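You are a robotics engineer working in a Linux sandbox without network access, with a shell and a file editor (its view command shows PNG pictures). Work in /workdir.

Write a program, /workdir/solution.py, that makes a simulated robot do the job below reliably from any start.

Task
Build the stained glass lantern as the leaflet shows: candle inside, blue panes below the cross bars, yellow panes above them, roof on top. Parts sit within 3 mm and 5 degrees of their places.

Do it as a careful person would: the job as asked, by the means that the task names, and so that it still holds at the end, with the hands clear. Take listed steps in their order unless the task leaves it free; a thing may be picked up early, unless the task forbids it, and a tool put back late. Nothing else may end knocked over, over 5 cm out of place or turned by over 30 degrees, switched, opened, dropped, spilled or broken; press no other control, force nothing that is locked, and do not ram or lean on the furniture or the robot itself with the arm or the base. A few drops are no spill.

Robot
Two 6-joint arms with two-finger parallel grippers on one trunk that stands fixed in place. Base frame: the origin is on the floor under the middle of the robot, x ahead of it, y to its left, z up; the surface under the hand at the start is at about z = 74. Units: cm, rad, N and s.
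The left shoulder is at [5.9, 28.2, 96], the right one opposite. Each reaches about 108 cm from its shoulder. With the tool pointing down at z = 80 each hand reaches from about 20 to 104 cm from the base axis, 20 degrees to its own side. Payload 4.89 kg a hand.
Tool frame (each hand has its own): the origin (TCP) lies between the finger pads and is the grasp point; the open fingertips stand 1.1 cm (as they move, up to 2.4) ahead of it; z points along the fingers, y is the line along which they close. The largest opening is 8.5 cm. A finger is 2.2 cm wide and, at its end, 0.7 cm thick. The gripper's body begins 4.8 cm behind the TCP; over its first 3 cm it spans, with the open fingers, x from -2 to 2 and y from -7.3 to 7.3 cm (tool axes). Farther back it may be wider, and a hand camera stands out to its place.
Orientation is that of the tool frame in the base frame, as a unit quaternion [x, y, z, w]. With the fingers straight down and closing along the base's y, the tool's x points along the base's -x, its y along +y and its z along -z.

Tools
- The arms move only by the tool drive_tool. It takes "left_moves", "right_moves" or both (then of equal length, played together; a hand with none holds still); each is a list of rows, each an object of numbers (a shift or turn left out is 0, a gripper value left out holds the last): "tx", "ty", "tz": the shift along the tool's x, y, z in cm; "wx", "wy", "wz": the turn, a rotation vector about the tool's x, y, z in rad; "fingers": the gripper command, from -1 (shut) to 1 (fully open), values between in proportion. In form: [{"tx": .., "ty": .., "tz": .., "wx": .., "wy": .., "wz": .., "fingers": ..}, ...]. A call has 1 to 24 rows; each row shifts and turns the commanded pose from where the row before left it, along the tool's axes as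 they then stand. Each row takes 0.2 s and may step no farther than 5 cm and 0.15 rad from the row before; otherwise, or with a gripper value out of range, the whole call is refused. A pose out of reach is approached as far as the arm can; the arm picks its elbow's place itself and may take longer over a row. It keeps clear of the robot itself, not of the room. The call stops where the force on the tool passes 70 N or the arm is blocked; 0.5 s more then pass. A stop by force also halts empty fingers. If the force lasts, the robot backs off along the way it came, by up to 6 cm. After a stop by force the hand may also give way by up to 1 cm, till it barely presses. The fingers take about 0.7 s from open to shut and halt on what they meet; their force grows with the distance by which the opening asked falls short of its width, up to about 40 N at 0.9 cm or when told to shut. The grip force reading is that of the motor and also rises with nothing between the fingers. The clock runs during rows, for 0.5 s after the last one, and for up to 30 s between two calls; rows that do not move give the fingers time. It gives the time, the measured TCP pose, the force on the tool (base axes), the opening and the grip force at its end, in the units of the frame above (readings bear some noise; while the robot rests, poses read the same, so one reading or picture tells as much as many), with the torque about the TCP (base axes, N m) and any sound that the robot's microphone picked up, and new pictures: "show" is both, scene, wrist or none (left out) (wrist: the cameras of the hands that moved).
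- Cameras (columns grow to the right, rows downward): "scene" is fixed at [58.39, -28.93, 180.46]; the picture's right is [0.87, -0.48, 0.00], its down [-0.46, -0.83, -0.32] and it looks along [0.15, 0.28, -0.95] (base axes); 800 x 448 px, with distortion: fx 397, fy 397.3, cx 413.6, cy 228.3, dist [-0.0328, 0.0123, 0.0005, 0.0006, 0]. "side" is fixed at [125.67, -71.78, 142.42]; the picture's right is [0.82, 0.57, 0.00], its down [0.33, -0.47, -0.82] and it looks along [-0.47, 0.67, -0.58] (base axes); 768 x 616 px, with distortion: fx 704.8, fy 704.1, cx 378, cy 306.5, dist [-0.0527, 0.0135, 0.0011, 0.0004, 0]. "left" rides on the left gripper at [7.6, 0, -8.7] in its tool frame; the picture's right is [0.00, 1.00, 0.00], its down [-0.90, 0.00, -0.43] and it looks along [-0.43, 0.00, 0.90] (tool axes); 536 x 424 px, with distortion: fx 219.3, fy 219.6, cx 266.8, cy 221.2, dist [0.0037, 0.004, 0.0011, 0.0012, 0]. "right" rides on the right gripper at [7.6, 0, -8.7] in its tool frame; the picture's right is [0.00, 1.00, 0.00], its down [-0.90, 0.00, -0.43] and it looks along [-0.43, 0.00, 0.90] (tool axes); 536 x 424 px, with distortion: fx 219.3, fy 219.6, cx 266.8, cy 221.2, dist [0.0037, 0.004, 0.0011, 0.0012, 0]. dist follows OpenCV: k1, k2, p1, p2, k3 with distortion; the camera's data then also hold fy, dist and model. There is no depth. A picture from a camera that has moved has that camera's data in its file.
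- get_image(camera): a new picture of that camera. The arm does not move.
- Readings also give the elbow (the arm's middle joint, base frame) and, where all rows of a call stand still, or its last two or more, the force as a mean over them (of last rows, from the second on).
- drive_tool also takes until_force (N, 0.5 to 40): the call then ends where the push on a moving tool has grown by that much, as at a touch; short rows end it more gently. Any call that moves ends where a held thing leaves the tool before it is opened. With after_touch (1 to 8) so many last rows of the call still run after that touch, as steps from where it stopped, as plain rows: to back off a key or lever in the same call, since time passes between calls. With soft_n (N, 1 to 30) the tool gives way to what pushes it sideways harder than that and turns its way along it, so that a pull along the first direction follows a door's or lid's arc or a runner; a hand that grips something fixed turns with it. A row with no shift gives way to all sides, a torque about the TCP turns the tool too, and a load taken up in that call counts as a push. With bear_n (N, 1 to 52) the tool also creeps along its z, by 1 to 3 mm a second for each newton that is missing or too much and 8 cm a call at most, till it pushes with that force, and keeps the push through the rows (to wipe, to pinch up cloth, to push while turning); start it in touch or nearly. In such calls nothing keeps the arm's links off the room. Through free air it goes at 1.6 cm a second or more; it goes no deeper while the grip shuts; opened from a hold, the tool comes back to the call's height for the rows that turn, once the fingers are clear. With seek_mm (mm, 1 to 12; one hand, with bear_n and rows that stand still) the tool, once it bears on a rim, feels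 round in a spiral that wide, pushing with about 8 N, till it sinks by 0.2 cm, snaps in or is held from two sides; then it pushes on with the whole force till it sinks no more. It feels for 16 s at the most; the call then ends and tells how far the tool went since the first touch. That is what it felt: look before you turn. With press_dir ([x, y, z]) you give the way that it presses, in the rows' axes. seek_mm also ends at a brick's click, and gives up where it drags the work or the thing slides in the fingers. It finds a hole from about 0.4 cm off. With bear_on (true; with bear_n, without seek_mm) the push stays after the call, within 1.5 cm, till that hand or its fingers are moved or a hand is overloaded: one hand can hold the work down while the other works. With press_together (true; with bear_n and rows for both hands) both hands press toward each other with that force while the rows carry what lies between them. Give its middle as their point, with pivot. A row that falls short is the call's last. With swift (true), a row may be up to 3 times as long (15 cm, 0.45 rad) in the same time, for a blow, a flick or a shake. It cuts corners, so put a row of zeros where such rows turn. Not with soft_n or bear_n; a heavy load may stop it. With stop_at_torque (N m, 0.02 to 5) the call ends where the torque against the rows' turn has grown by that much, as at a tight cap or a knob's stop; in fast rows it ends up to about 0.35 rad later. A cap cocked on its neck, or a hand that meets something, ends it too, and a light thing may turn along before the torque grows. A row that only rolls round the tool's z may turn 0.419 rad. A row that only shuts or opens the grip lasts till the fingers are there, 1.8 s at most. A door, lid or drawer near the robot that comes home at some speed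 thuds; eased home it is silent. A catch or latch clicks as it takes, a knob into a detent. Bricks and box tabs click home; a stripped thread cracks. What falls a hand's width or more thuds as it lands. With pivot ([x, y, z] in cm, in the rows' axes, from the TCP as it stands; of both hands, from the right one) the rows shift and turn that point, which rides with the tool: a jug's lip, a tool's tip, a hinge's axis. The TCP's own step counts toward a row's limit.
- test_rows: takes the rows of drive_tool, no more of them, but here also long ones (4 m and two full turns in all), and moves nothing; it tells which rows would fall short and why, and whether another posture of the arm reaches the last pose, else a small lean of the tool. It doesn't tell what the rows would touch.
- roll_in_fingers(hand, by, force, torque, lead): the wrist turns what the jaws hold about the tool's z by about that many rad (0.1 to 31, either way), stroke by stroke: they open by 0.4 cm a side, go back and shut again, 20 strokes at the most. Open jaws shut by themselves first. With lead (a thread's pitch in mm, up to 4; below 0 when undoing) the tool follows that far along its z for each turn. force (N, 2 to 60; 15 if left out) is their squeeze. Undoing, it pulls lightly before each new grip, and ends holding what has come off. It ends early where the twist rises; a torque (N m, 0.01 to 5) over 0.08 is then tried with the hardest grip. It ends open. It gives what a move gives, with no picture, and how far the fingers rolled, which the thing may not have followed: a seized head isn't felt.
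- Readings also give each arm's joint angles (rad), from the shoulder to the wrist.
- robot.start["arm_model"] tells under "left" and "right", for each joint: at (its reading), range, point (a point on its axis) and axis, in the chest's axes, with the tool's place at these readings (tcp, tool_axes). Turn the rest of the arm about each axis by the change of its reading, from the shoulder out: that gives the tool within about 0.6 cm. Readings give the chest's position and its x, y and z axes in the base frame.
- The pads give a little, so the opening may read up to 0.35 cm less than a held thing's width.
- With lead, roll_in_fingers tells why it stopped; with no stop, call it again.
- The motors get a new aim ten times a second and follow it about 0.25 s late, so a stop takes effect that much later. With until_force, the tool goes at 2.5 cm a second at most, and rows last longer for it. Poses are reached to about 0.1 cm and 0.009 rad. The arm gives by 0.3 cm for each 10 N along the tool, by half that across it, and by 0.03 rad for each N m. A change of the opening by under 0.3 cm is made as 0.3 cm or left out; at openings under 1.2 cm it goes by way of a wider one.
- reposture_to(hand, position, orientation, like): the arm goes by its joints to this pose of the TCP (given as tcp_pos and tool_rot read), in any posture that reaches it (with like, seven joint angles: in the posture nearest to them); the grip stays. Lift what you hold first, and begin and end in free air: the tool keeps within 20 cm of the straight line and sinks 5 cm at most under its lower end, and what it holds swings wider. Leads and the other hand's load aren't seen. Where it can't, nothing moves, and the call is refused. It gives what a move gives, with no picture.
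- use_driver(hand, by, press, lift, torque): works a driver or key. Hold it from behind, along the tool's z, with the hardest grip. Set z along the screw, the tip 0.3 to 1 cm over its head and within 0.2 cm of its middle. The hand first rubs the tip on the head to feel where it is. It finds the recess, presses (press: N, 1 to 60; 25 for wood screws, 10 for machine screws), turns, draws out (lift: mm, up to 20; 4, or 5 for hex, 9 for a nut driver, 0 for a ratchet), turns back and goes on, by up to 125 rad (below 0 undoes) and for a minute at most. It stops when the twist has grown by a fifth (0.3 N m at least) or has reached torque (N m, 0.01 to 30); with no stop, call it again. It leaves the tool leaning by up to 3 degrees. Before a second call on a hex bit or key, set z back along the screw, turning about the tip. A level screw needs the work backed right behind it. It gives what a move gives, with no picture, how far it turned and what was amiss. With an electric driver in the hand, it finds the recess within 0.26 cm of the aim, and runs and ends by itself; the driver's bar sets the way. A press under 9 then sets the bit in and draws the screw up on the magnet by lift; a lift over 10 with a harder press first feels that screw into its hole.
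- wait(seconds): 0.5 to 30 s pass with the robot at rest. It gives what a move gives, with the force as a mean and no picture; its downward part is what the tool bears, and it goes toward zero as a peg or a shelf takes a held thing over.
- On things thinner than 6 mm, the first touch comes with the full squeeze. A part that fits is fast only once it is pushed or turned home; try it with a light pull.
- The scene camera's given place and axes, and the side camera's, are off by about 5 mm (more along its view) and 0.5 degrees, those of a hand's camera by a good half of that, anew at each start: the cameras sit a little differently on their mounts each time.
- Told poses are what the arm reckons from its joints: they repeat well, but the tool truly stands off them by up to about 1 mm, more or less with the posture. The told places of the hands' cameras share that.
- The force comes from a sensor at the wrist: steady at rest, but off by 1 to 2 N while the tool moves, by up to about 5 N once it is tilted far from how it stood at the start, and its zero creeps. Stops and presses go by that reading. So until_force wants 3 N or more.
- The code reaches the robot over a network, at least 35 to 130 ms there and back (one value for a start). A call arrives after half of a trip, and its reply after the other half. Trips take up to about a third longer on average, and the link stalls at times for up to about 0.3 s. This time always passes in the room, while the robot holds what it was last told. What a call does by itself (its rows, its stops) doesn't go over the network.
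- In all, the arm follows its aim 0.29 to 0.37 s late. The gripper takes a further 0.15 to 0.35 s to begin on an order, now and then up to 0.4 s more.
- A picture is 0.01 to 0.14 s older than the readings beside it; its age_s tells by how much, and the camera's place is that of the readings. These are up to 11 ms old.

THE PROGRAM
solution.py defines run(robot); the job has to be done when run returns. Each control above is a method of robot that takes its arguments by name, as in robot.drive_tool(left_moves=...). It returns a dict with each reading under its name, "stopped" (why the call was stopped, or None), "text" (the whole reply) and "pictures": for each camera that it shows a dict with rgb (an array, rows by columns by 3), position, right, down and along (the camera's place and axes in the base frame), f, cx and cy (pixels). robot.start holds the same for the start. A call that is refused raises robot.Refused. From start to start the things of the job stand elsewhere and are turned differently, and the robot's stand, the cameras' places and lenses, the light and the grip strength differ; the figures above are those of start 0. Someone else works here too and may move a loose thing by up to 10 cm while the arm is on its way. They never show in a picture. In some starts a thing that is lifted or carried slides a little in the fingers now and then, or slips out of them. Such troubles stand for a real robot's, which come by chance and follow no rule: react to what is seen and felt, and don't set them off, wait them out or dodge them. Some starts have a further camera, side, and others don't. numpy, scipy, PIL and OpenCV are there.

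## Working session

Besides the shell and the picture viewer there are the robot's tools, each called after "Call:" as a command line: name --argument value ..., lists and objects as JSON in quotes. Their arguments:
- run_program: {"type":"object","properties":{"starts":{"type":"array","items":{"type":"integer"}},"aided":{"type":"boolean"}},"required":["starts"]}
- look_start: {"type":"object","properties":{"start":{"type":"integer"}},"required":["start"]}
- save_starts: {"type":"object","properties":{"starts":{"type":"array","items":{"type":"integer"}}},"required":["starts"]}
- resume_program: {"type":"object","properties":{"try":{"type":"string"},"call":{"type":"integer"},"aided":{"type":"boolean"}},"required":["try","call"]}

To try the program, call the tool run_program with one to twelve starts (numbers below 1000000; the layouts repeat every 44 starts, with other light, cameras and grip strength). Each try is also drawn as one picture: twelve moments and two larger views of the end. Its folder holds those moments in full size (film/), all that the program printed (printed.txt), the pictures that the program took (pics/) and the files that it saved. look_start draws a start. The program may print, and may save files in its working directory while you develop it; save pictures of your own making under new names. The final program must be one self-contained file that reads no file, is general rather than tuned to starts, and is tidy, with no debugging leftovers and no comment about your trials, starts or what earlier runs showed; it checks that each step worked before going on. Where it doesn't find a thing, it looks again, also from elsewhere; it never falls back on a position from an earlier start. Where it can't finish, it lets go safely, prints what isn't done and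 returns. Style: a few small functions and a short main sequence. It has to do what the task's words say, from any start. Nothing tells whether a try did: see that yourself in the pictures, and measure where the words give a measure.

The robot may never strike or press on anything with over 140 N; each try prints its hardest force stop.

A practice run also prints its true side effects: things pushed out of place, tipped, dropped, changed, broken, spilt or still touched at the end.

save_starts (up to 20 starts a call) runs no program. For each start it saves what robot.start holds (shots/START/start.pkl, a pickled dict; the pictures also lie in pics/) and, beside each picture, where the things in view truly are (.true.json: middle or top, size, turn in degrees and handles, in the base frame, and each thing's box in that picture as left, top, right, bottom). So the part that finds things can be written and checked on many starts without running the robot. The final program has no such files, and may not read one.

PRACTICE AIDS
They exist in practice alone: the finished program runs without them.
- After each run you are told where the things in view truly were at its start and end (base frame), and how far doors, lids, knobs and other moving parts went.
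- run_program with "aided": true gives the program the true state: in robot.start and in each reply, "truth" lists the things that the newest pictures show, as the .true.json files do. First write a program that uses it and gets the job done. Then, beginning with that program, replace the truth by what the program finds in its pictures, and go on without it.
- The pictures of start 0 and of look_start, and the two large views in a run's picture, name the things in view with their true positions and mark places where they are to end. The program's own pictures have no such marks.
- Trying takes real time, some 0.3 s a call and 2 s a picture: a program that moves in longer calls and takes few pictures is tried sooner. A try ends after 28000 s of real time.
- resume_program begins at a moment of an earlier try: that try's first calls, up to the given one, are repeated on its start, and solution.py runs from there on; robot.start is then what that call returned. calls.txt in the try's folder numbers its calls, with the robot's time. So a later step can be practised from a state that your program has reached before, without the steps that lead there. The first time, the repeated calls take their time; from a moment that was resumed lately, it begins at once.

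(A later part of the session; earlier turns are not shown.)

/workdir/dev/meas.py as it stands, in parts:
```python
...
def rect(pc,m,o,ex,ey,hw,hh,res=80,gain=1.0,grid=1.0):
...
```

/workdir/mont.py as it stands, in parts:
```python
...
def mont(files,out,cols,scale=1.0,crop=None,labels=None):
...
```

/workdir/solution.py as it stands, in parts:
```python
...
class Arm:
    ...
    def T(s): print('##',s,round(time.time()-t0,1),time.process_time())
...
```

Call:
run_program --starts '[0,1,2,3]'

```text
start 0: the program ran to its end; ended at 40 s after 39 calls; force stops 0; side effects: none; picture: runs/004_start0/film.png
truly, at the start (base frame, cm): lantern foot middle [88.4, -12.3, 75.6], turned 85.0 degrees; candle sleeve middle [70.8, -24.1, 76.0], turned -89.0 degrees; battery candle middle [72.1, -33.9, 77.8], turned 177.0 degrees; corner post middle [79.1, -38.4, 82.1], turned -89.0 degrees; lantern pane middle [84.8, 21.7, 77.3], turned -90.0 degrees; lantern pane middle [74.4, 21.7, 77.3], turned -90.0 degrees; cross bar middle [84.8, 3.1, 75.1], turned -90.0 degrees; corner post middle [79.2, -45.2, 82.1], turned -89.0 degrees; lantern pane middle [84.8, 12.5, 77.3], turned -90.0 degrees; lantern pane middle [74.4, 12.5, 77.3], turned -90.0 degrees; cross bar middle [77.3, 4.7, 75.1], turned 41.0 degrees; corner post middle [72.1, -38.6, 82.1], turned -89.0 degrees; lantern pane middle [79.6, 21.7, 77.3], turned -90.0 degrees; lantern pane middle [69.2, 21.7, 77.3], turned -90.0 degrees; cross bar middle [82.4, -2.7, 74.5], turned 9.0 degrees; corner post middle [72.2, -45.4, 82.1], turned -89.0 degrees
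truly, at the end (base frame, cm): lantern foot middle [88.4, -12.3, 75.6], turned 85.0 degrees; candle sleeve middle [70.8, -24.1, 76.0], turned -89.0 degrees; battery candle middle [72.1, -33.9, 77.8], turned 177.0 degrees; corner post middle [79.1, -38.4, 82.1], turned -89.0 degrees; lantern pane middle [84.8, 21.7, 77.3], turned -90.0 degrees; lantern pane middle [74.4, 21.7, 77.3], turned -90.0 degrees; cross bar middle [84.8, 3.1, 75.1], turned -90.0 degrees; corner post middle [79.2, -45.2, 82.1], turned -89.0 degrees; lantern pane middle [84.8, 12.5, 77.3], turned -90.0 degrees; lantern pane middle [74.4, 12.5, 77.3], turned -90.0 degrees; cross bar middle [77.3, 4.7, 75.1], turned 41.0 degrees; corner post middle [72.1, -38.6, 82.1], turned -89.0 degrees; lantern pane middle [79.6, 21.7, 77.3], turned -90.0 degrees; lantern pane middle [69.2, 21.7, 77.3], turned -90.0 degrees; cross bar middle [82.4, -2.7, 74.5], turned 9.0 degrees; corner post middle [72.2, -45.4, 82.1], turned -89.0 degrees
': -0.05}] 11.4 [74.97 -9.99 99.96] [0.0, 1.0, -0.001, 0.0] [-0.2  0.2 -0.2]
[{'wy': 0.003}] 12.2 [74.97 -9.99 99.96] [0.0, 1.0, -0.001, 0.0] [ 0.  -0.2  0. ]
[{'wy': -0.003}] 13.1 [74.97 -9.99 99.96] [0.0, 1.0, -0.001, 0.0] [-0.2  0.   0. ]
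[{'tx': 3}] 13.9 [ 72.04 -10.04  99.95] [0.0, 1.0, -0.001, 0.0] [ 0.2  0.3 -0.2]
[{}] 14.8 [ 72.04 -10.01  99.98] [0.0, 1.0, -0.001, 0.0] [0.1 0.1 0.1]
[{'tx': -3}, {}, {}] 16.0 [74.96 -9.98 99.94] [0.0, 1.0, -0.001, 0.0] [ 0.1  0.3 -0.2]
[{}] 16.9 [74.95 -9.98 99.95] [0.0, 1.0, -0.001, 0.0] [0.  0.3 0.1]
## 18 small 42.5 0.40036466
[74.95, -9.98, 99.95]
## wait5 55.3 0.40724817
left t 25.1 err [-0.026 -0.011 -0.016] [-0.0009 -0.0011 -0.0013] F [-2.   0.2 -0.3] w 8.53 q [ 0.185  0.298  0.     1.836  2.944  0.942 -0.511]
## go 64.1 0.41481605
right t 27.2 err [0.07 0.   0.03] [ 0.      0.     -0.0036] F [0.  0.2 0. ] w 8.53 q [0.257 0.661 0.    1.045 1.707 1.571 1.237]
## go 69.4 0.41825334
right grip 8.5 -> 8.53 0.0 t 28.0 F [-0.1  0.  -0.3]
right grip 3 -> 2.96 0.1 t 29.7 F [ 0.2  0.2 -0.1]
right grip 0 -> 0.0 32.4 t 31.2 F [-0.1  0.   0. ]
## 3 grips and pics 85.2 0.45589559
right t 34.5 err [0.06 0.02 0.05] [-0.0006  0.0019 -0.003 ] F [0.3 0.1 0.1] w 0.0 q [ 0.257  0.661  0.     1.044  1.703  1.569 -0.335]
## go 95.7 0.46363084
right grip 8.5 -> 8.53 0.1 t 36.4 F [ 0.4 -0.2 -0.1]
right grip 3 -> 2.99 0.1 t 38.1 F [ 0.2 -0.2 -0.1]
right grip 0 -> 0.0 32.0 t 39.7 F [ 0.1 -0.1  0.1]
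## 3 grips and pics 115.4 0.52742389
t: 39.7
left_tcp_pos: [66.43, 2.57, 109.45]
left_tool_rot: [0.414, 0.78, -0.219, 0.415]
left_wrist_force: [-1.9, -0.1, -0.7]
left_mean force: [-1.89, -0.16, -0.81]
left_wrist_torque: [-0.08, -0.23, 0.23]
left_width: 8.53
left_grasp_force: 0.0
left_joint angles: [0.185, 0.297, 0.0, 1.836, 2.941, 0.944, -0.513]
left_elbow: [18.09, 38.99, 136.61]
right_tcp_pos: [75.06, -9.98, 100.05]
right_tool_rot: [-0.291, 0.957, 0.0, -0.001]
right_wrist_force: [0.1, -0.1, 0.1]
right_mean force: [0.19, 0.11, -0.03]
right_wrist_torque: [0.01, 0.02, 0.0]
right_width: 0.0
right_grasp_force: 32.0
right_joint angles: [0.257, 0.661, 0.0, 1.044, 1.703, 1.569, -0.335]
right_elbow: [31.1, -34.71, 129.51]
right joints allow a turn about the tool's z of: [3.316, -2.618]
chest position: [-0.0, -0.01, 95.98]
chest axes: [[1.0, 0.0, 0.0], [0.0, 1.0, 0.0], [0.0, 0.0, 1.0]]
right hand would fall short: row 1 (row 1: joint 3 at its end (1 is at the shoulder); short by 28.1 cm and 0.0 rad; no clear posture reaches the last pose from here)

start 1: the program ran to its end; ended at 41 s after 39 calls; force stops 0; side effects: none; picture: runs/004_start1/film.png
truly, at the start (base frame, cm): lantern foot middle [81.7, -11.7, 75.6], turned -97.0 degrees; candle sleeve middle [70.0, -24.0, 76.0], turned -90.0 degrees; battery candle middle [82.3, -40.8, 77.8], turned -77.0 degrees; corner post middle [78.0, -38.5, 82.1], turned -90.0 degrees; lantern pane middle [84.8, 21.7, 77.3], turned -90.0 degrees; lantern pane middle [74.4, 21.7, 77.3], turned -90.0 degrees; cross bar middle [76.1, -2.2, 74.5], turned -178.0 degrees; corner post middle [78.0, -45.3, 82.1], turned -90.0 degrees; lantern pane middle [84.8, 12.5, 77.3], turned -90.0 degrees; lantern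 pane middle [74.4, 12.5, 77.3], turned -90.0 degrees; cross bar middle [81.9, 4.5, 75.1], turned -54.0 degrees; corner post middle [71.0, -38.5, 82.1], turned -90.0 degrees; lantern pane middle [79.6, 21.7, 77.3], turned -90.0 degrees; lantern pane middle [69.2, 21.7, 77.3], turned -90.0 degrees; cross bar middle [74.4, 3.1, 75.1], turned -90.0 degrees; corner post middle [71.0, -45.3, 82.1], turned -90.0 degrees
truly, at the end (base frame, cm): lantern foot middle [81.7, -11.7, 75.6], turned -97.0 degrees; candle sleeve middle [70.0, -24.0, 76.0], turned -90.0 degrees; battery candle middle [82.3, -40.8, 77.8], turned -77.0 degrees; corner post middle [78.0, -38.5, 82.1], turned -90.0 degrees; lantern pane middle [84.8, 21.7, 77.3], turned -90.0 degrees; lantern pane middle [74.4, 21.7, 77.3], turned -90.0 degrees; cross bar middle [76.1, -2.2, 74.5], turned -178.0 degrees; corner post middle [78.0, -45.3, 82.1], turned -90.0 degrees; lantern pane middle [84.8, 12.5, 77.3], turned -90.0 degrees; lantern pane middle [74.4, 12.5, 77.3], turned -90.0 degrees; cross bar middle [81.9, 4.5, 75.1], turned -54.0 degrees; corner post middle [71.0, -38.5, 82.1], turned -90.0 degrees; lantern pane middle [79.6, 21.7, 77.3], turned -90.0 degrees; lantern pane middle [69.2, 21.7, 77.3], turned -90.0 degrees; cross bar middle [74.4, 3.1, 75.1], turned -90.0 degrees; corner post middle [71.0, -45.3, 82.1], turned -90.0 degrees
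  0. ]
[{'tz': -0.05}] 12.5 [ 74.98  -9.97 100.  ] [0.0, 1.0, 0.0, 0.0] [-0.2 -0.3  0.2]
[{'wy': 0.003}] 13.4 [ 74.98  -9.97 100.  ] [0.0, 1.0, 0.0, 0.0] [-0.3  0.   0.2]
[{'wy': -0.003}] 14.2 [ 74.98  -9.97 100.  ] [0.0, 1.0, 0.0, 0.0] [ 0.  -0.1  0.2]
[{'tx': 3}] 15.1 [ 71.97  -9.95 100.05] [0.0, 1.0, 0.001, 0.001] [ 0.8 -0.3  0.5]
[{}] 16.0 [ 71.99  -9.98 100.  ] [0.0, 1.0, 0.0, 0.0] [0.2 0.  0.6]
[{'tx': -3}, {}, {}] 17.3 [75.01 -9.96 99.95] [0.0, 1.0, 0.0, 0.0] [-0.1 -0.3 -0.4]
[{}] 18.2 [75.   -9.97 99.97] [0.0, 1.0, 0.0, 0.0] [-0.2 -0.2  0. ]
## 18 small 45.2 0.37319062
[75.0, -9.97, 99.96]
## wait5 58.6 0.38110434
left t 26.6 err [-0.046 -0.031 -0.036] [-0.0002 -0.0015  0.0011] F [-0.8 -2.2  0.1] w 8.52 q [ 0.187  0.298  0.     1.838  2.95   0.946 -0.508]
## go 66.9 0.38759646
right t 28.6 err [-0.01  0.03 -0.03] [ 0.      0.     -0.0036] F [ 0.3 -0.1  0.6] w 8.52 q [0.257 0.66  0.    1.049 1.709 1.571 1.237]
## go 72.5 0.39247624
right grip 8.5 -> 8.52 0.1 t 29.5 F [0.1 0.  0.6]
right grip 3 -> 3.04 0.1 t 31.5 F [0.2 0.1 0.4]
right grip 0 -> 0.0 26.9 t 32.8 F [0.2 0.1 0.5]
## 3 grips and pics 87.9 0.4301288
right t 35.9 err [0.01 0.03 0.04] [ 0.0025 -0.0013 -0.0005] F [-0.1 -0.2  0.2] w 0.0 q [ 0.257  0.66   0.     1.049  1.709  1.569 -0.337]
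## go 97.4 0.43586446
right grip 8.5 -> 8.52 0.0 t 37.6 F [-0.4  0.1  0.4]
right grip 3 -> 2.96 0.0 t 39.4 F [-0.4 -0.4  0.1]
right grip 0 -> 0.0 30.0 t 41.0 F [ 0.1 -0.1  0.1]
## 3 grips and pics 116.2 0.50010205
t: 41.0
left_tcp_pos: [66.44, 2.55, 109.4]
left_tool_rot: [0.411, 0.78, -0.219, 0.417]
left_wrist_force: [-0.8, -2.3, 0.2]
left_mean force: [-0.67, -2.19, 0.19]
left_wrist_torque: [0.19, -0.04, 0.23]
left_width: 8.52
left_grasp_force: 0.1
left_joint angles: [0.187, 0.298, 0.0, 1.84, 2.951, 0.944, -0.508]
left_elbow: [18.09, 39.01, 136.6]
right_tcp_pos: [75.01, -9.97, 100.04]
right_tool_rot: [-0.292, 0.956, 0.001, 0.001]
right_wrist_force: [0.1, -0.1, 0.1]
right_mean force: [-0.07, -0.1, 0.12]
right_wrist_torque: [0.03, 0.0, 0.02]
right_width: 0.0
right_grasp_force: 30.0
right_joint angles: [0.257, 0.66, 0.0, 1.049, 1.709, 1.569, -0.337]
right_elbow: [31.02, -34.72, 129.59]
right joints allow a turn about the tool's z of: [3.316, -2.618]
chest position: [-0.01, 0.02, 96.01]
chest axes: [[1.0, 0.0, 0.0], [0.0, 1.0, 0.0], [0.0, 0.0, 1.0]]
right hand would fall short: row 1 (row 1: joint 3 at its end (1 is at the shoulder); short by 28.1 cm and 0.0 rad; no clear posture reaches the last pose from here)

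start 2: the program ran to its end; ended at 43 s after 39 calls; force stops 0; side effects: none; picture: runs/004_start2/film.png
truly, at the start (base frame, cm): lantern foot middle [89.7, -14.8, 75.6], turned 81.0 degrees; candle sleeve middle [70.8, -29.0, 76.0], turned -86.0 degrees; battery candle middle [71.3, -36.0, 77.8], turned -86.0 degrees; corner post middle [79.7, -43.0, 82.1], turned -86.0 degrees; lantern pane middle [84.8, 16.7, 77.3], turned -90.0 degrees; lantern pane middle [74.4, 16.7, 77.3], turned -90.0 degrees; cross bar middle [84.8, -1.9, 75.1], turned -90.0 degrees; corner post middle [80.1, -49.8, 82.1], turned -86.0 degrees; lantern pane middle [84.8, 7.5, 77.3], turned -90.0 degrees; lantern pane middle [74.4, 7.5, 77.3], turned -90.0 degrees; cross bar middle [75.3, -10.5, 74.5], turned -67.0 degrees; corner post middle [72.7, -43.4, 82.1], turned -86.0 degrees; lantern pane middle [79.6, 16.7, 77.3], turned -90.0 degrees; lantern pane middle [69.2, 16.7, 77.3], turned -90.0 degrees; cross bar middle [74.4, -1.9, 75.1], turned -90.0 degrees; corner post middle [73.1, -50.2, 82.1], turned -86.0 degrees
truly, at the end (base frame, cm): lantern foot middle [89.7, -14.8, 75.6], turned 81.0 degrees; candle sleeve middle [70.8, -29.0, 76.0], turned -86.0 degrees; battery candle middle [71.3, -36.0, 77.8], turned -86.0 degrees; corner post middle [79.7, -43.0, 82.1], turned -86.0 degrees; lantern pane middle [84.8, 16.7, 77.3], turned -90.0 degrees; lantern pane middle [74.4, 16.7, 77.3], turned -90.0 degrees; cross bar middle [84.8, -1.9, 75.1], turned -90.0 degrees; corner post middle [80.1, -49.8, 82.1], turned -86.0 degrees; lantern pane middle [84.8, 7.5, 77.3], turned -90.0 degrees; lantern pane middle [74.4, 7.5, 77.3], turned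 -90.0 degrees; cross bar middle [75.3, -10.5, 74.5], turned -67.0 degrees; corner post middle [72.7, -43.4, 82.1], turned -86.0 degrees; lantern pane middle [79.6, 16.7, 77.3], turned -90.0 degrees; lantern pane middle [69.2, 16.7, 77.3], turned -90.0 degrees; cross bar middle [74.4, -1.9, 75.1], turned -90.0 degrees; corner post middle [73.1, -50.2, 82.1], turned -86.0 degrees
[{'tz': -0.05}] 13.9 [74.88 -9.9  99.99] [0.0, 1.0, 0.0, 0.0] [-0.8  0.5  0. ]
[{'wy': 0.003}] 14.7 [74.88 -9.9  99.99] [0.0, 1.0, 0.0, 0.0] [-0.8  0.3 -0.1]
[{'wy': -0.003}] 15.6 [74.88 -9.9  99.99] [0.0, 1.0, 0.0, 0.0] [-0.8  0.3  0.1]
[{'tx': 3}] 16.4 [71.93 -9.97 99.95] [0.0, 1.0, 0.001, 0.001] [-0.4  0.1  0.3]
[{}] 17.3 [71.94 -9.95 99.95] [0.0, 1.0, 0.0, 0.0] [-0.5  0.3  0.3]
[{'tx': -3}, {}, {}] 18.5 [74.98 -9.94 99.94] [0.0, 1.0, 0.0, 0.0] [-0.6  0.   0.2]
[{}] 19.4 [74.97 -9.94 99.95] [0.0, 1.0, 0.0, 0.0] [-0.6 -0.1  0.1]
## 18 small 48.1 0.382978591
[74.98, -9.94, 99.95]
## wait5 62.5 0.392124051
left t 27.7 err [-0.106  0.009  0.004] [ 0.0003 -0.0007  0.0019] F [ 0.7 -0.2 -0.2] w 8.53 q [ 0.187  0.295  0.     1.84   2.946  0.946 -0.506]
## go 71.6 0.399570731
right t 29.8 err [0.01 0.04 0.1 ] [ 0.      0.     -0.0009] F [-0.6 -0.2 -0.4] w 8.53 q [0.258 0.66  0.    1.045 1.705 1.571 1.236]
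## go 77.2 0.403604341
right grip 8.5 -> 8.53 0.1 t 30.7 F [-0.7  0.2 -0.1]
right grip 3 -> 2.96 0.0 t 32.4 F [-0.5 -0.2 -0.4]
right grip 0 -> 0.0 35.6 t 33.7 F [-0.4  0.  -0.4]
## 3 grips and pics 92.2 0.439579311
right t 36.8 err [-0.04 -0.01 -0.04] [ 0.0025 -0.0013 -0.0011] F [-0.5  0.3  0. ] w 0.0 q [ 0.257  0.658  0.     1.052  1.71   1.567 -0.337]
## go 102.7 0.447329521
right grip 8.5 -> 8.53 0.0 t 38.6 F [-0.6  0.3  0. ]
right grip 3 -> 2.99 0.1 t 40.5 F [-0.7  0.  -0.1]
right grip 0 -> 0.0 33.1 t 42.6 F [-0.4  0.  -0.4]
## 3 grips and pics 123.4 0.513303471
t: 42.6
left_tcp_pos: [66.36, 2.58, 109.44]
left_tool_rot: [0.411, 0.781, -0.219, 0.416]
left_wrist_force: [1.2, -0.1, 0.1]
left_mean force: [0.93, -0.2, 0.09]
left_wrist_torque: [0.1, 0.15, -0.11]
left_width: 8.53
left_grasp_force: 0.0
left_joint angles: [0.187, 0.295, 0.0, 1.84, 2.948, 0.946, -0.506]
left_elbow: [17.98, 38.98, 136.71]
right_tcp_pos: [74.96, -10.01, 99.95]
right_tool_rot: [-0.292, 0.957, 0.001, 0.001]
right_wrist_force: [-0.4, 0.0, -0.4]
right_mean force: [-0.51, 0.2, -0.15]
right_wrist_torque: [0.01, -0.08, -0.02]
right_width: 0.0
right_grasp_force: 33.1
right_joint angles: [0.257, 0.658, 0.0, 1.052, 1.71, 1.567, -0.335]
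right_elbow: [31.0, -34.69, 129.59]
right joints allow a turn about the tool's z of: [3.316, -2.618]
chest position: [0.0, 0.01, 95.99]
chest axes: [[1.0, 0.0, 0.0], [0.0, 1.0, 0.0], [0.0, 0.0, 1.0]]
right hand would fall short: row 1 (row 1: joint 3 at its end (1 is at the shoulder); short by 28.1 cm and 0.0 rad; no clear posture reaches the last pose from here)

start 3: the program ran to its end; ended at 42 s after 39 calls; force stops 0; side effects: none; picture: runs/004_start3/film.png
truly, at the start (base frame, cm): lantern foot middle [78.5, -15.8, 75.6], turned 104.0 degrees; candle sleeve middle [70.0, -28.2, 76.0], turned -90.0 degrees; battery candle middle [82.6, -44.7, 77.8], turned 172.0 degrees; corner post middle [78.0, -42.6, 82.1], turned -90.0 degrees; lantern pane middle [84.0, 17.7, 77.3], turned -85.0 degrees; lantern pane middle [73.6, 16.8, 77.3], turned -85.0 degrees; cross bar middle [85.8, -0.8, 75.1], turned -85.0 degrees; corner post middle [78.1, -49.4, 82.1], turned -90.0 degrees; lantern pane middle [84.9, 8.6, 77.3], turned -85.0 degrees; lantern pane middle [74.5, 7.6, 77.3], turned -85.0 degrees; cross bar middle [80.6, -2.7, 75.1], turned 137.0 degrees; corner post middle [71.0, -42.7, 82.1], turned -90.0 degrees; lantern pane middle [78.8, 17.2, 77.3], turned -85.0 degrees; lantern pane middle [68.5, 16.3, 77.3], turned -85.0 degrees; cross bar middle [75.4, -1.8, 75.1], turned -85.0 degrees; corner post middle [71.1, -49.5, 82.1], turned -90.0 degrees
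truly, at the end (base frame, cm): lantern foot middle [78.5, -15.8, 75.6], turned 104.0 degrees; candle sleeve middle [70.0, -28.2, 76.0], turned -90.0 degrees; battery candle middle [82.6, -44.7, 77.8], turned 172.0 degrees; corner post middle [78.0, -42.6, 82.1], turned -90.0 degrees; lantern pane middle [84.0, 17.7, 77.3], turned -85.0 degrees; lantern pane middle [73.6, 16.8, 77.3], turned -85.0 degrees; cross bar middle [85.8, -0.8, 75.1], turned -85.0 degrees; corner post middle [78.1, -49.4, 82.1], turned -90.0 degrees; lantern pane middle [84.9, 8.6, 77.3], turned -85.0 degrees; lantern pane middle [74.5, 7.6, 77.3], turned -85.0 degrees; cross bar middle [80.6, -2.7, 75.1], turned 137.0 degrees; corner post middle [71.0, -42.7, 82.1], turned -90.0 degrees; lantern pane middle [78.8, 17.2, 77.3], turned -85.0 degrees; lantern pane middle [68.5, 16.3, 77.3], turned -85.0 degrees; cross bar middle [75.4, -1.8, 75.1], turned -85.0 degrees; corner post middle [71.1, -49.5, 82.1], turned -90.0 degrees
.0, 0.001, -0.001] [-0.9 -0.4  0.2]
[{'wy': 0.003}] 14.0 [ 75.02 -10.01  99.98] [0.0, 1.0, 0.001, -0.001] [-0.4 -0.3  0. ]
[{'wy': -0.003}] 14.9 [ 75.03 -10.01  99.98] [0.0, 1.0, 0.001, -0.001] [-0.6 -0.5  0. ]
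[{'tx': 3}] 15.8 [ 72.04 -10.03 100.02] [-0.001, 1.0, 0.001, 0.0] [ 0.3 -0.2  0.1]
[{}] 16.7 [ 72.05 -10.   100.01] [-0.001, 1.0, 0.001, -0.001] [ 0.5 -0.1  0.4]
[{'tx': -3}, {}, {}] 18.0 [ 74.97 -10.01 100.05] [0.0, 1.0, 0.001, -0.001] [-0.3  0.  -0.1]
[{}] 18.9 [ 74.96 -10.01 100.06] [0.0, 1.0, 0.001, -0.001] [-0.1 -0.2 -0.1]
## 18 small 48.4 0.37176483
[74.96, -10.01, 100.06]
## wait5 61.9 0.37932164
left t 27.2 err [-0.026 -0.051  0.054] [ 0.0016  0.0016 -0.0038] F [-2.3  2.1 -0.7] w 8.53 q [ 0.187  0.297  0.     1.833  2.936  0.944 -0.513]
## go 69.8 0.38622359
right t 29.3 err [ 0.01  0.03 -0.05] [ 0.0027  0.0008 -0.0036] F [ 0.3 -0.5  0.5] w 8.53 q [0.257 0.66  0.    1.049 1.707 1.569 1.237]
## go 75.4 0.39102293
right grip 8.5 -> 8.53 0.1 t 30.2 F [ 0.4 -0.3  0.5]
right grip 3 -> 2.99 0.1 t 32.0 F [ 0.4 -0.3  0.3]
right grip 0 -> 0.0 32.0 t 33.4 F [ 0.6 -0.3  0.3]
## 3 grips and pics 90.9 0.42681455
right t 36.5 err [ 0.01  0.03 -0.03] [-0.0046 -0.0056 -0.0005] F [ 0.  -0.9  0.6] w 0.0 q [ 0.26   0.658  0.     1.052  1.714  1.576 -0.333]
## go 100.2 0.43323783
right grip 8.5 -> 8.47 0.0 t 38.2 F [-0.2 -0.9  0.4]
right grip 3 -> 3.03 0.1 t 40.1 F [ 0.2 -0.7  0.5]
right grip 0 -> 0.0 31.3 t 41.5 F [-0.1 -0.8  0.2]
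## 3 grips and pics 118.7 0.49598336
t: 41.5
left_tcp_pos: [66.45, 2.48, 109.45]
left_tool_rot: [0.413, 0.78, -0.221, 0.414]
left_wrist_force: [-2.3, 2.0, -0.5]
left_mean force: [-2.49, 2.03, -0.43]
left_wrist_torque: [-0.2, -0.22, 0.03]
left_width: 8.53
left_grasp_force: 0.1
left_joint angles: [0.187, 0.298, 0.0, 1.834, 2.937, 0.942, -0.511]
left_elbow: [18.11, 38.99, 136.6]
right_tcp_pos: [75.0, -9.97, 99.96]
right_tool_rot: [-0.292, 0.956, -0.003, 0.002]
right_wrist_force: [-0.1, -0.8, 0.2]
right_mean force: [-0.03, -0.84, 0.5]
right_wrist_torque: [0.12, 0.0, 0.0]
right_width: 0.0
right_grasp_force: 31.3
right_joint angles: [0.26, 0.658, 0.0, 1.052, 1.714, 1.578, -0.333]
right_elbow: [31.0, -34.72, 129.59]
right joints allow a turn about the tool's z of: [3.316, -2.618]
chest position: [-0.01, 0.0, 96.0]
chest axes: [[1.0, 0.0, 0.0], [0.0, 1.0, 0.0], [0.0, 0.0, 1.0]]
right hand would fall short: row 1 (row 1: joint 3 at its end (1 is at the shoulder); short by 28.1 cm and 0.0 rad; no clear posture reaches the last pose from here)
```

```bash
ls /workdir/runs
```

```text
003_start0
004_start0
004_start1
004_start2
004_start3
```

```bash
cd /workdir; for s in 0 2; do head -14 runs/004_start$s/printed.txt | cut -c1-90; done; cd dev; cat > m3.py <<'E'
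from meas import *
import sys; sys.path.append('..'); from mont import mont
L=pickle.load(open('../runs/004_start0/log.pkl','rb'))
ims=[]
for l in L:
    if 'other' not in l: continue
    p,R,w=l['other']; v=np.array(l['pic']['position'])-p
    ex=R[:,0] if abs(v@R[:,1])>abs(v@R[:,0]) else R[:,1]
    if len(ims) in(1,) : ims.append(None); continue
    ims.append(rect(l['pic'],np.zeros(6),p+[0,0,6],ex,[0,0,1],12,10,res=26,gain=2.2,grid=1))
ims=[i for i in ims if i is not None]
mont(ims+[L[-1]['pic']['rgb']],'/tmp/a.png',3)
E
python3 m3.py
```

```text
right t 1.3 err [ 0.08  0.03 -0.06] [-0.004  0.002  0.   ] F [-0.1  0.2 -0.3] w 8.53 q [0.
## go 3.4 0.36033927
[{}] 2.1 [ 75.04 -10.04  99.96] [0.0, 1.0, -0.001, 0.0] [-0.2 -0.3  0.1]
[{}] 3.0 [ 75.04 -10.04  99.97] [0.0, 1.0, -0.001, 0.0] [-0.1 -0.1  0. ]
[{'tx': 0.02}] 3.8 [ 75.04 -10.04  99.97] [0.0, 1.0, -0.001, 0.0] [-0.3 -0.2  0. ]
[{'tx': 0.02}] 4.7 [ 75.04 -10.04  99.97] [0.0, 1.0, -0.001, 0.0] [-0.1 -0.3  0.1]
[{'tx': 0.02}] 5.5 [ 74.92 -10.   100.06] [0.0, 1.0, -0.001, 0.0] [ 0.   0.1 -0.3]
[{'tx': -0.02}] 6.3 [ 74.93 -10.   100.05] [0.0, 1.0, -0.001, 0.0] [ 0.1 -0.1 -0.1]
[{'tx': -0.02}] 7.2 [ 74.93 -10.   100.06] [0.0, 1.0, -0.001, 0.0] [ 0.1  0.3 -0.2]
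[{'ty': 0.03}] 8.0 [ 74.93 -10.   100.05] [0.0, 1.0, -0.001, 0.0] [ 0.   0.  -0.2]
[{'ty': 0.03}] 8.9 [ 74.93 -10.   100.05] [0.0, 1.0, -0.001, 0.0] [ 0.1  0.3 -0.4]
[{'ty': -0.03}] 9.7 [ 74.93 -10.   100.06] [0.0, 1.0, -0.001, 0.0] [ 0.1  0.2 -0.4]
[{'tz': 0.05}] 10.6 [74.97 -9.98 99.95] [0.0, 1.0, -0.001, 0.0] [-0.2 -0.1  0.2]
[{'tz': -0.05}] 11.4 [74.97 -9.99 99.96] [0.0, 1.0, -0.001, 0.0] [-0.2  0.2 -0.2]
right t 2.8 err [-0.06 -0.03  0.  ] [0.002 0.    0.   ] F [-0.5 -0.2 -0.4] w 8.53 q [0.257
## go 6.8 0.3408727
[{}] 4.5 [ 74.99  -9.95 100.01] [0.0, 1.0, 0.0, 0.0] [-0.5 -0.1 -0.5]
[{}] 5.3 [ 74.99  -9.95 100.  ] [0.0, 1.0, 0.0, 0.0] [-0.5  0.  -0.4]
[{'tx': 0.02}] 6.2 [ 74.99  -9.95 100.  ] [0.0, 1.0, 0.0, 0.0] [-0.6 -0.3 -0.3]
[{'tx': 0.02}] 7.0 [ 74.99  -9.95 100.  ] [0.0, 1.0, 0.0, 0.0] [-0.6  0.  -0.4]
[{'tx': 0.02}] 7.9 [ 74.85 -10.   100.01] [0.0, 1.0, 0.001, 0.0] [-0.6 -0.1 -0.4]
[{'tx': -0.02}] 8.7 [ 74.85 -10.   100.  ] [0.0, 1.0, 0.0, 0.0] [-0.6 -0.1 -0.2]
[{'tx': -0.02}] 9.6 [74.98 -9.93 99.99] [0.0, 1.0, 0.0, 0.0] [-1.1  0.2  0.1]
[{'ty': 0.03}] 10.4 [74.98 -9.93 99.99] [0.0, 1.0, 0.0, 0.0] [-0.8  0.2 -0.1]
[{'ty': 0.03}] 11.3 [74.87 -9.9  99.98] [0.0, 1.0, 0.0, 0.0] [-0.7  0.4 -0.1]
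[{'ty': -0.03}] 12.2 [74.88 -9.9  99.99] [0.0, 1.0, 0.0, 0.0] [-0.9  0.2 -0.1]
[{'tz': 0.05}] 13.0 [74.88 -9.9  99.99] [0.0, 1.0, 0.0, 0.0] [-0.8  0.4  0. ]
[{'tz': -0.05}] 13.9 [74.88 -9.9  99.99] [0.0, 1.0, 0.0, 0.0] [-0.8  0.5  0. ]
```

View /tmp/a.png

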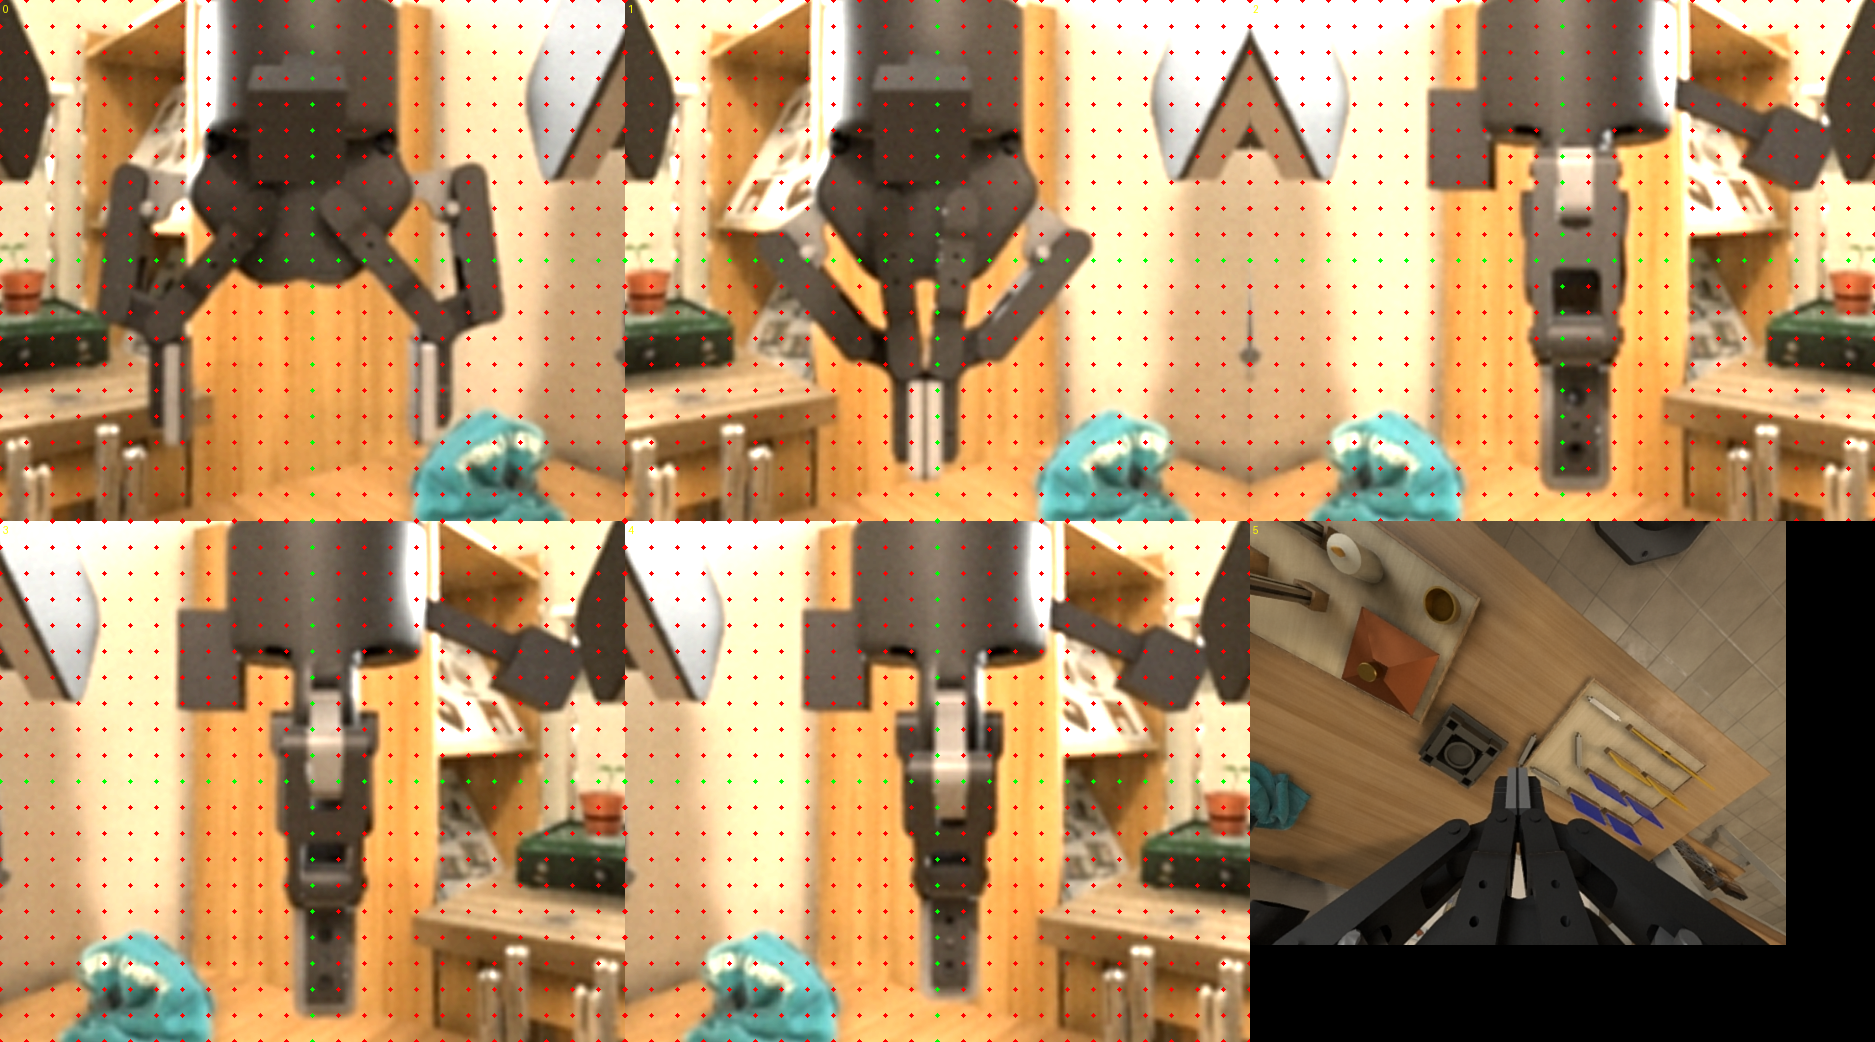

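```bash
cd /workdir/dev && cat > lib0.py <<'E'
import numpy as np, cv2, pickle, time
from scipy.spatial.transform import Rotation as Rot
DOWN=np.diag([-1.,1,-1])
OUT=open('out.txt','w',buffering=1)
np.set_printoptions(precision=3,suppress=True,linewidth=200)
def say(*a): print(*a,file=OUT)
def rz(a): return Rot.from_rotvec([0,0,a]).as_matrix()
def down(yaw=0,tilt=0,roll=0):
    return rz(np.radians(yaw))@DOWN@Rot.from_rotvec([np.radians(roll),np.radians(tilt),0]).as_matrix()
def split(R):
    z=R[:,2]; ax=np.cross([0,0,-1.],z); n=np.linalg.norm(ax)
    sw=ax/max(n,1e-12)*np.arctan2(n,-z[2]); T=Rot.from_rotvec(-sw).as_matrix()@R@DOWN
    return np.array([sw[0],sw[1],np.arctan2(T[1,0],T[0,0])])
def join(v): return Rot.from_rotvec([v[0],v[1],0]).as_matrix()@rz(v[2])@DOWN
CAM_P=np.array([7.6,0,-8.7]); CAM_A=np.array([-0.429,0,0.9033])
LOG=[]
def tips(w): return float(np.interp(w,[0,1.5,3,4.5,6,7.3,8.5],[2.4,2.4,2.33,2.17,1.9,1.55,1.1]))
class Arm:
    def __init__(s,robot,side):
        s.r=robot; s.side=side; s.up(robot.start); s.sync()
    def sync(s): s.cp,s.cR=s.p.copy(),s.R.copy()
    def up(s,rep):
        s.rep=rep; s.p=np.array(rep[s.side+'_tcp_pos'],float); s.R=Rot.from_quat(rep[s.side+'_tool_rot']).as_matrix()
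        s.w=rep[s.side+'_width']; s.f=np.array(rep[s.side+'_wrist_force']); s.q=np.array(rep[s.side+'_joint angles']); s.m=np.array(rep[s.side+'_wrist_torque'])
        return rep
    def rows(s,p,R,step=4.8):
        a,b=split(s.cR),split(R); p0=s.cp
        n=int(max(1,np.ceil(np.linalg.norm(p-p0)/step),np.ceil(np.linalg.norm(b-a)/0.135)))
        out=[]
        for i in range(n):
            Ri,Rj=join(a+(b-a)*i/n),join(a+(b-a)*(i+1)/n)
            out.append(dict(zip(['tx','ty','tz','wx','wy','wz'],map(float,[*(Ri.T@(p-p0)/n),*Rot.from_matrix(Ri.T@Rj).as_rotvec()]))))
        s.cp,s.cR=p.copy(),R.copy()
        return out
    def drive(s,rows,**k):
        for i in range(0,len(rows),24):
            rep=s.up(s.r.drive_tool(**{s.side+'_moves':rows[i:i+24]},**k))
            extra=[l for l in rep['text'].split('\n') if not l.startswith(('left_','right_','chest','t:','left joints','right joints'))]
            if extra: say('   TEXT',extra)
            if rep['stopped']: say('   STOP',rep['stopped']); s.sync(); break
        return rep
    def go(s,p,R=None,step=4.8,still=0,**k):
        p=np.array(p,float); R=s.cR if R is None else R
        rep=s.drive(s.rows(p,R,step)+[{}]*still,**k)
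        say(s.side,'t',rep['t'],'p',s.p,'err',s.p-p,Rot.from_matrix(s.R@R.T).as_rotvec(),'F',s.f,s.m,'w',s.w,'elb',s.q[3])
        return rep
    def by(s,d,**k): return s.go(s.cp+d,**k)
    def grip(s,w,**k):
        rep=s.drive([{'fingers':float(np.clip(2*w/8.5-1,-1,1))}],**k)
        say(s.side,'grip',w,'->',s.w,rep[s.side+'_grasp_force'],'t',rep['t'],'F',s.f,s.m,s.p)
        return rep
    def pic(s,tag='',other=None):
        rep=s.r.get_image(camera=s.side)
        pc=rep['pictures'][s.side]
        LOG.append(dict(tag=tag,side=s.side,pic=pc,p=s.p.copy(),R=s.R.copy(),w=s.w,truth=rep.get('truth'),other=other and (other.p.copy(),other.R.copy(),other.w)))
        say('PIC',len(LOG)-1,tag); dump()
        return pc
    def view(s,target,dist,R,tag=''):
        p=np.array(target,float)-R@(CAM_P+dist*CAM_A)
        s.go(p,R); return s.pic(tag)
def dump(): pickle.dump(LOG,open('log.pkl','wb'))
def camlook(cam,target,roll=0):
    a=np.array(target,float)-cam; a/=np.linalg.norm(a)
    r=np.cross(a,[0,0,1.]); r/=np.linalg.norm(r); r=-r
    A=np.array([r,np.cross(a,r),a]).T@rz(np.radians(roll))
    C=np.array([[0,1,0],[-.9033,0,-.429],[-.429,0,.9033]]).T
    R=A@C.T
    return np.array(cam)-R@CAM_P,R
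E
cat > e3.py <<'E'
def run(robot):
    L,R=Arm(robot,'left'),Arm(robot,'right')
    L.go(*camlook(np.array([62,10,97.]),[75,-10,100]))
    def show(tag,z):
        Rc=R.cR.copy(); v=split(Rc); 
        R.go([75,-10,z],Rc); L.pic(tag+' side',R); R.pic(tag+' own')
        R.go([76,-11,z],join(v+[.5,.33,0])); L.pic(tag+' under',R)
        R.go([78,-14,z],Rc)
    foot=np.array([88.28,-12.406]); fy=-4.64
    # sleeve
    R.go([70.73,-24.23,92],down(90)@np.eye(3)); R.go([70.73,-24.23,92],down(0)); R.grip(5.6)
    R.go([70.73,-24.23,78.1]); R.grip(0); R.by([0,0,14]); show('sleeve',103)
    R.go([*foot,81.5]); R.pic('sleeve hover')
    R.go([*foot,79.5],until_force=4); R.pic('sleeve touch'); R.by([0,0,0],still=2)
    R.grip(5.5); R.by([0,0,8]); R.pic('sleeve in')
    # candle
    Rc=down(0,0,0); Rc=down(-90,15)
    g=np.array([72.08,-33.8,77.7])
    R.go([75,-28,98],Rc); R.grip(5.0); R.go(g-Rc[:,2]*(2.3+12),Rc); R.pic('candle')
    R.go(g-Rc[:,2]*2.3,Rc,step=2,until_force=5); R.grip(0); R.by([0,0,4]); R.by([0,3,14]); show('candle',104)
    h=np.array([*foot,77.7])-Rc[:,2]*2.3
    R.go(h+[0,0,12]); R.go(h+[0,0,5.4]); R.pic('candle hover')
    R.go(h+[0,0,1],until_force=4); R.pic('candle touch'); R.by([0,0,0],still=2)
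    R.grip(5.0); R.by([0,0,10]); R.pic('candle in')
    # post
    R.go([80,-30,98],down(1)); R.grip(3.2); R.go([72.0,-38.7,96]); R.pic('post')
    R.go([72.0,-38.7,87.5],until_force=5); R.grip(0); R.by([0,0,4]); R.by([0,0,15]); show('post',111)
    s=foot+(rz(np.radians(fy))@[-3.8,3.8,0])[:2]
    R.go([*s,100],down(fy)); R.go([*s,90.8]); R.pic('post hover')
    R.go([*s,86],until_force=4); R.pic('post touch'); R.by([0,0,0],still=2)
    R.grip(3.2); R.by([0,0,8]); R.pic('post in')
    # roof
    R.go([81.5,-27.5,95],down(0)); R.grip(8.5); R.pic('roof'); R.go([81.5,-27.5,92],down(-90)); R.pic('roof')
E
cat lib0.py e3.py > ../solution.py
```

```text
(no output)
```

Call:
run_program --starts '[0]'

```text
start 0: the program ran to its end; ended at 95 s after 72 calls; force stops 0; side effects: none; picture: runs/005_start0/film.png
truly, at the start (base frame, cm): lantern foot middle [88.4, -12.3, 75.6], turned 85.0 degrees; candle sleeve middle [70.8, -24.1, 76.0], turned -89.0 degrees; battery candle middle [72.1, -33.9, 77.8], turned 177.0 degrees; corner post middle [79.1, -38.4, 82.1], turned -89.0 degrees; lantern pane middle [84.8, 21.7, 77.3], turned -90.0 degrees; lantern pane middle [74.4, 21.7, 77.3], turned -90.0 degrees; cross bar middle [84.8, 3.1, 75.1], turned -90.0 degrees; corner post middle [79.2, -45.2, 82.1], turned -89.0 degrees; lantern pane middle [84.8, 12.5, 77.3], turned -90.0 degrees; lantern pane middle [74.4, 12.5, 77.3], turned -90.0 degrees; cross bar middle [77.3, 4.7, 75.1], turned 41.0 degrees; corner post middle [72.1, -38.6, 82.1], turned -89.0 degrees; lantern pane middle [79.6, 21.7, 77.3], turned -90.0 degrees; lantern pane middle [69.2, 21.7, 77.3], turned -90.0 degrees; cross bar middle [82.4, -2.7, 74.5], turned 9.0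 degrees; corner post middle [72.2, -45.4, 82.1], turned -89.0 degrees
truly, at the end (base frame, cm): lantern foot middle [88.4, -12.3, 75.6], turned 85.0 degrees; candle sleeve middle [88.3, -12.3, 78.0], turned -88.0 degrees; battery candle middle [72.1, -33.9, 77.8], turned 177.0 degrees; corner post middle [79.1, -38.4, 82.1], turned -89.0 degrees; lantern pane middle [84.8, 21.7, 77.3], turned -90.0 degrees; lantern pane middle [74.4, 21.7, 77.3], turned -90.0 degrees; cross bar middle [84.8, 3.1, 75.1], turned -90.0 degrees; corner post middle [79.2, -45.2, 82.1], turned -89.0 degrees; lantern pane middle [84.8, 12.5, 77.3], turned -90.0 degrees; lantern pane middle [74.4, 12.5, 77.3], turned -90.0 degrees; cross bar middle [77.3, 4.7, 75.1], turned 41.0 degrees; corner post middle [88.4, -15.9, 84.7], turned -90.0 degrees; lantern pane middle [79.6, 21.7, 77.3], turned -90.0 degrees; lantern pane middle [69.2, 21.7, 77.3], turned -90.0 degrees; cross bar middle [82.4, -2.7, 74.5], turned 9.0 degrees; corner post middle [72.2, -45.4, 82.1], turned -89.0 degrees
```

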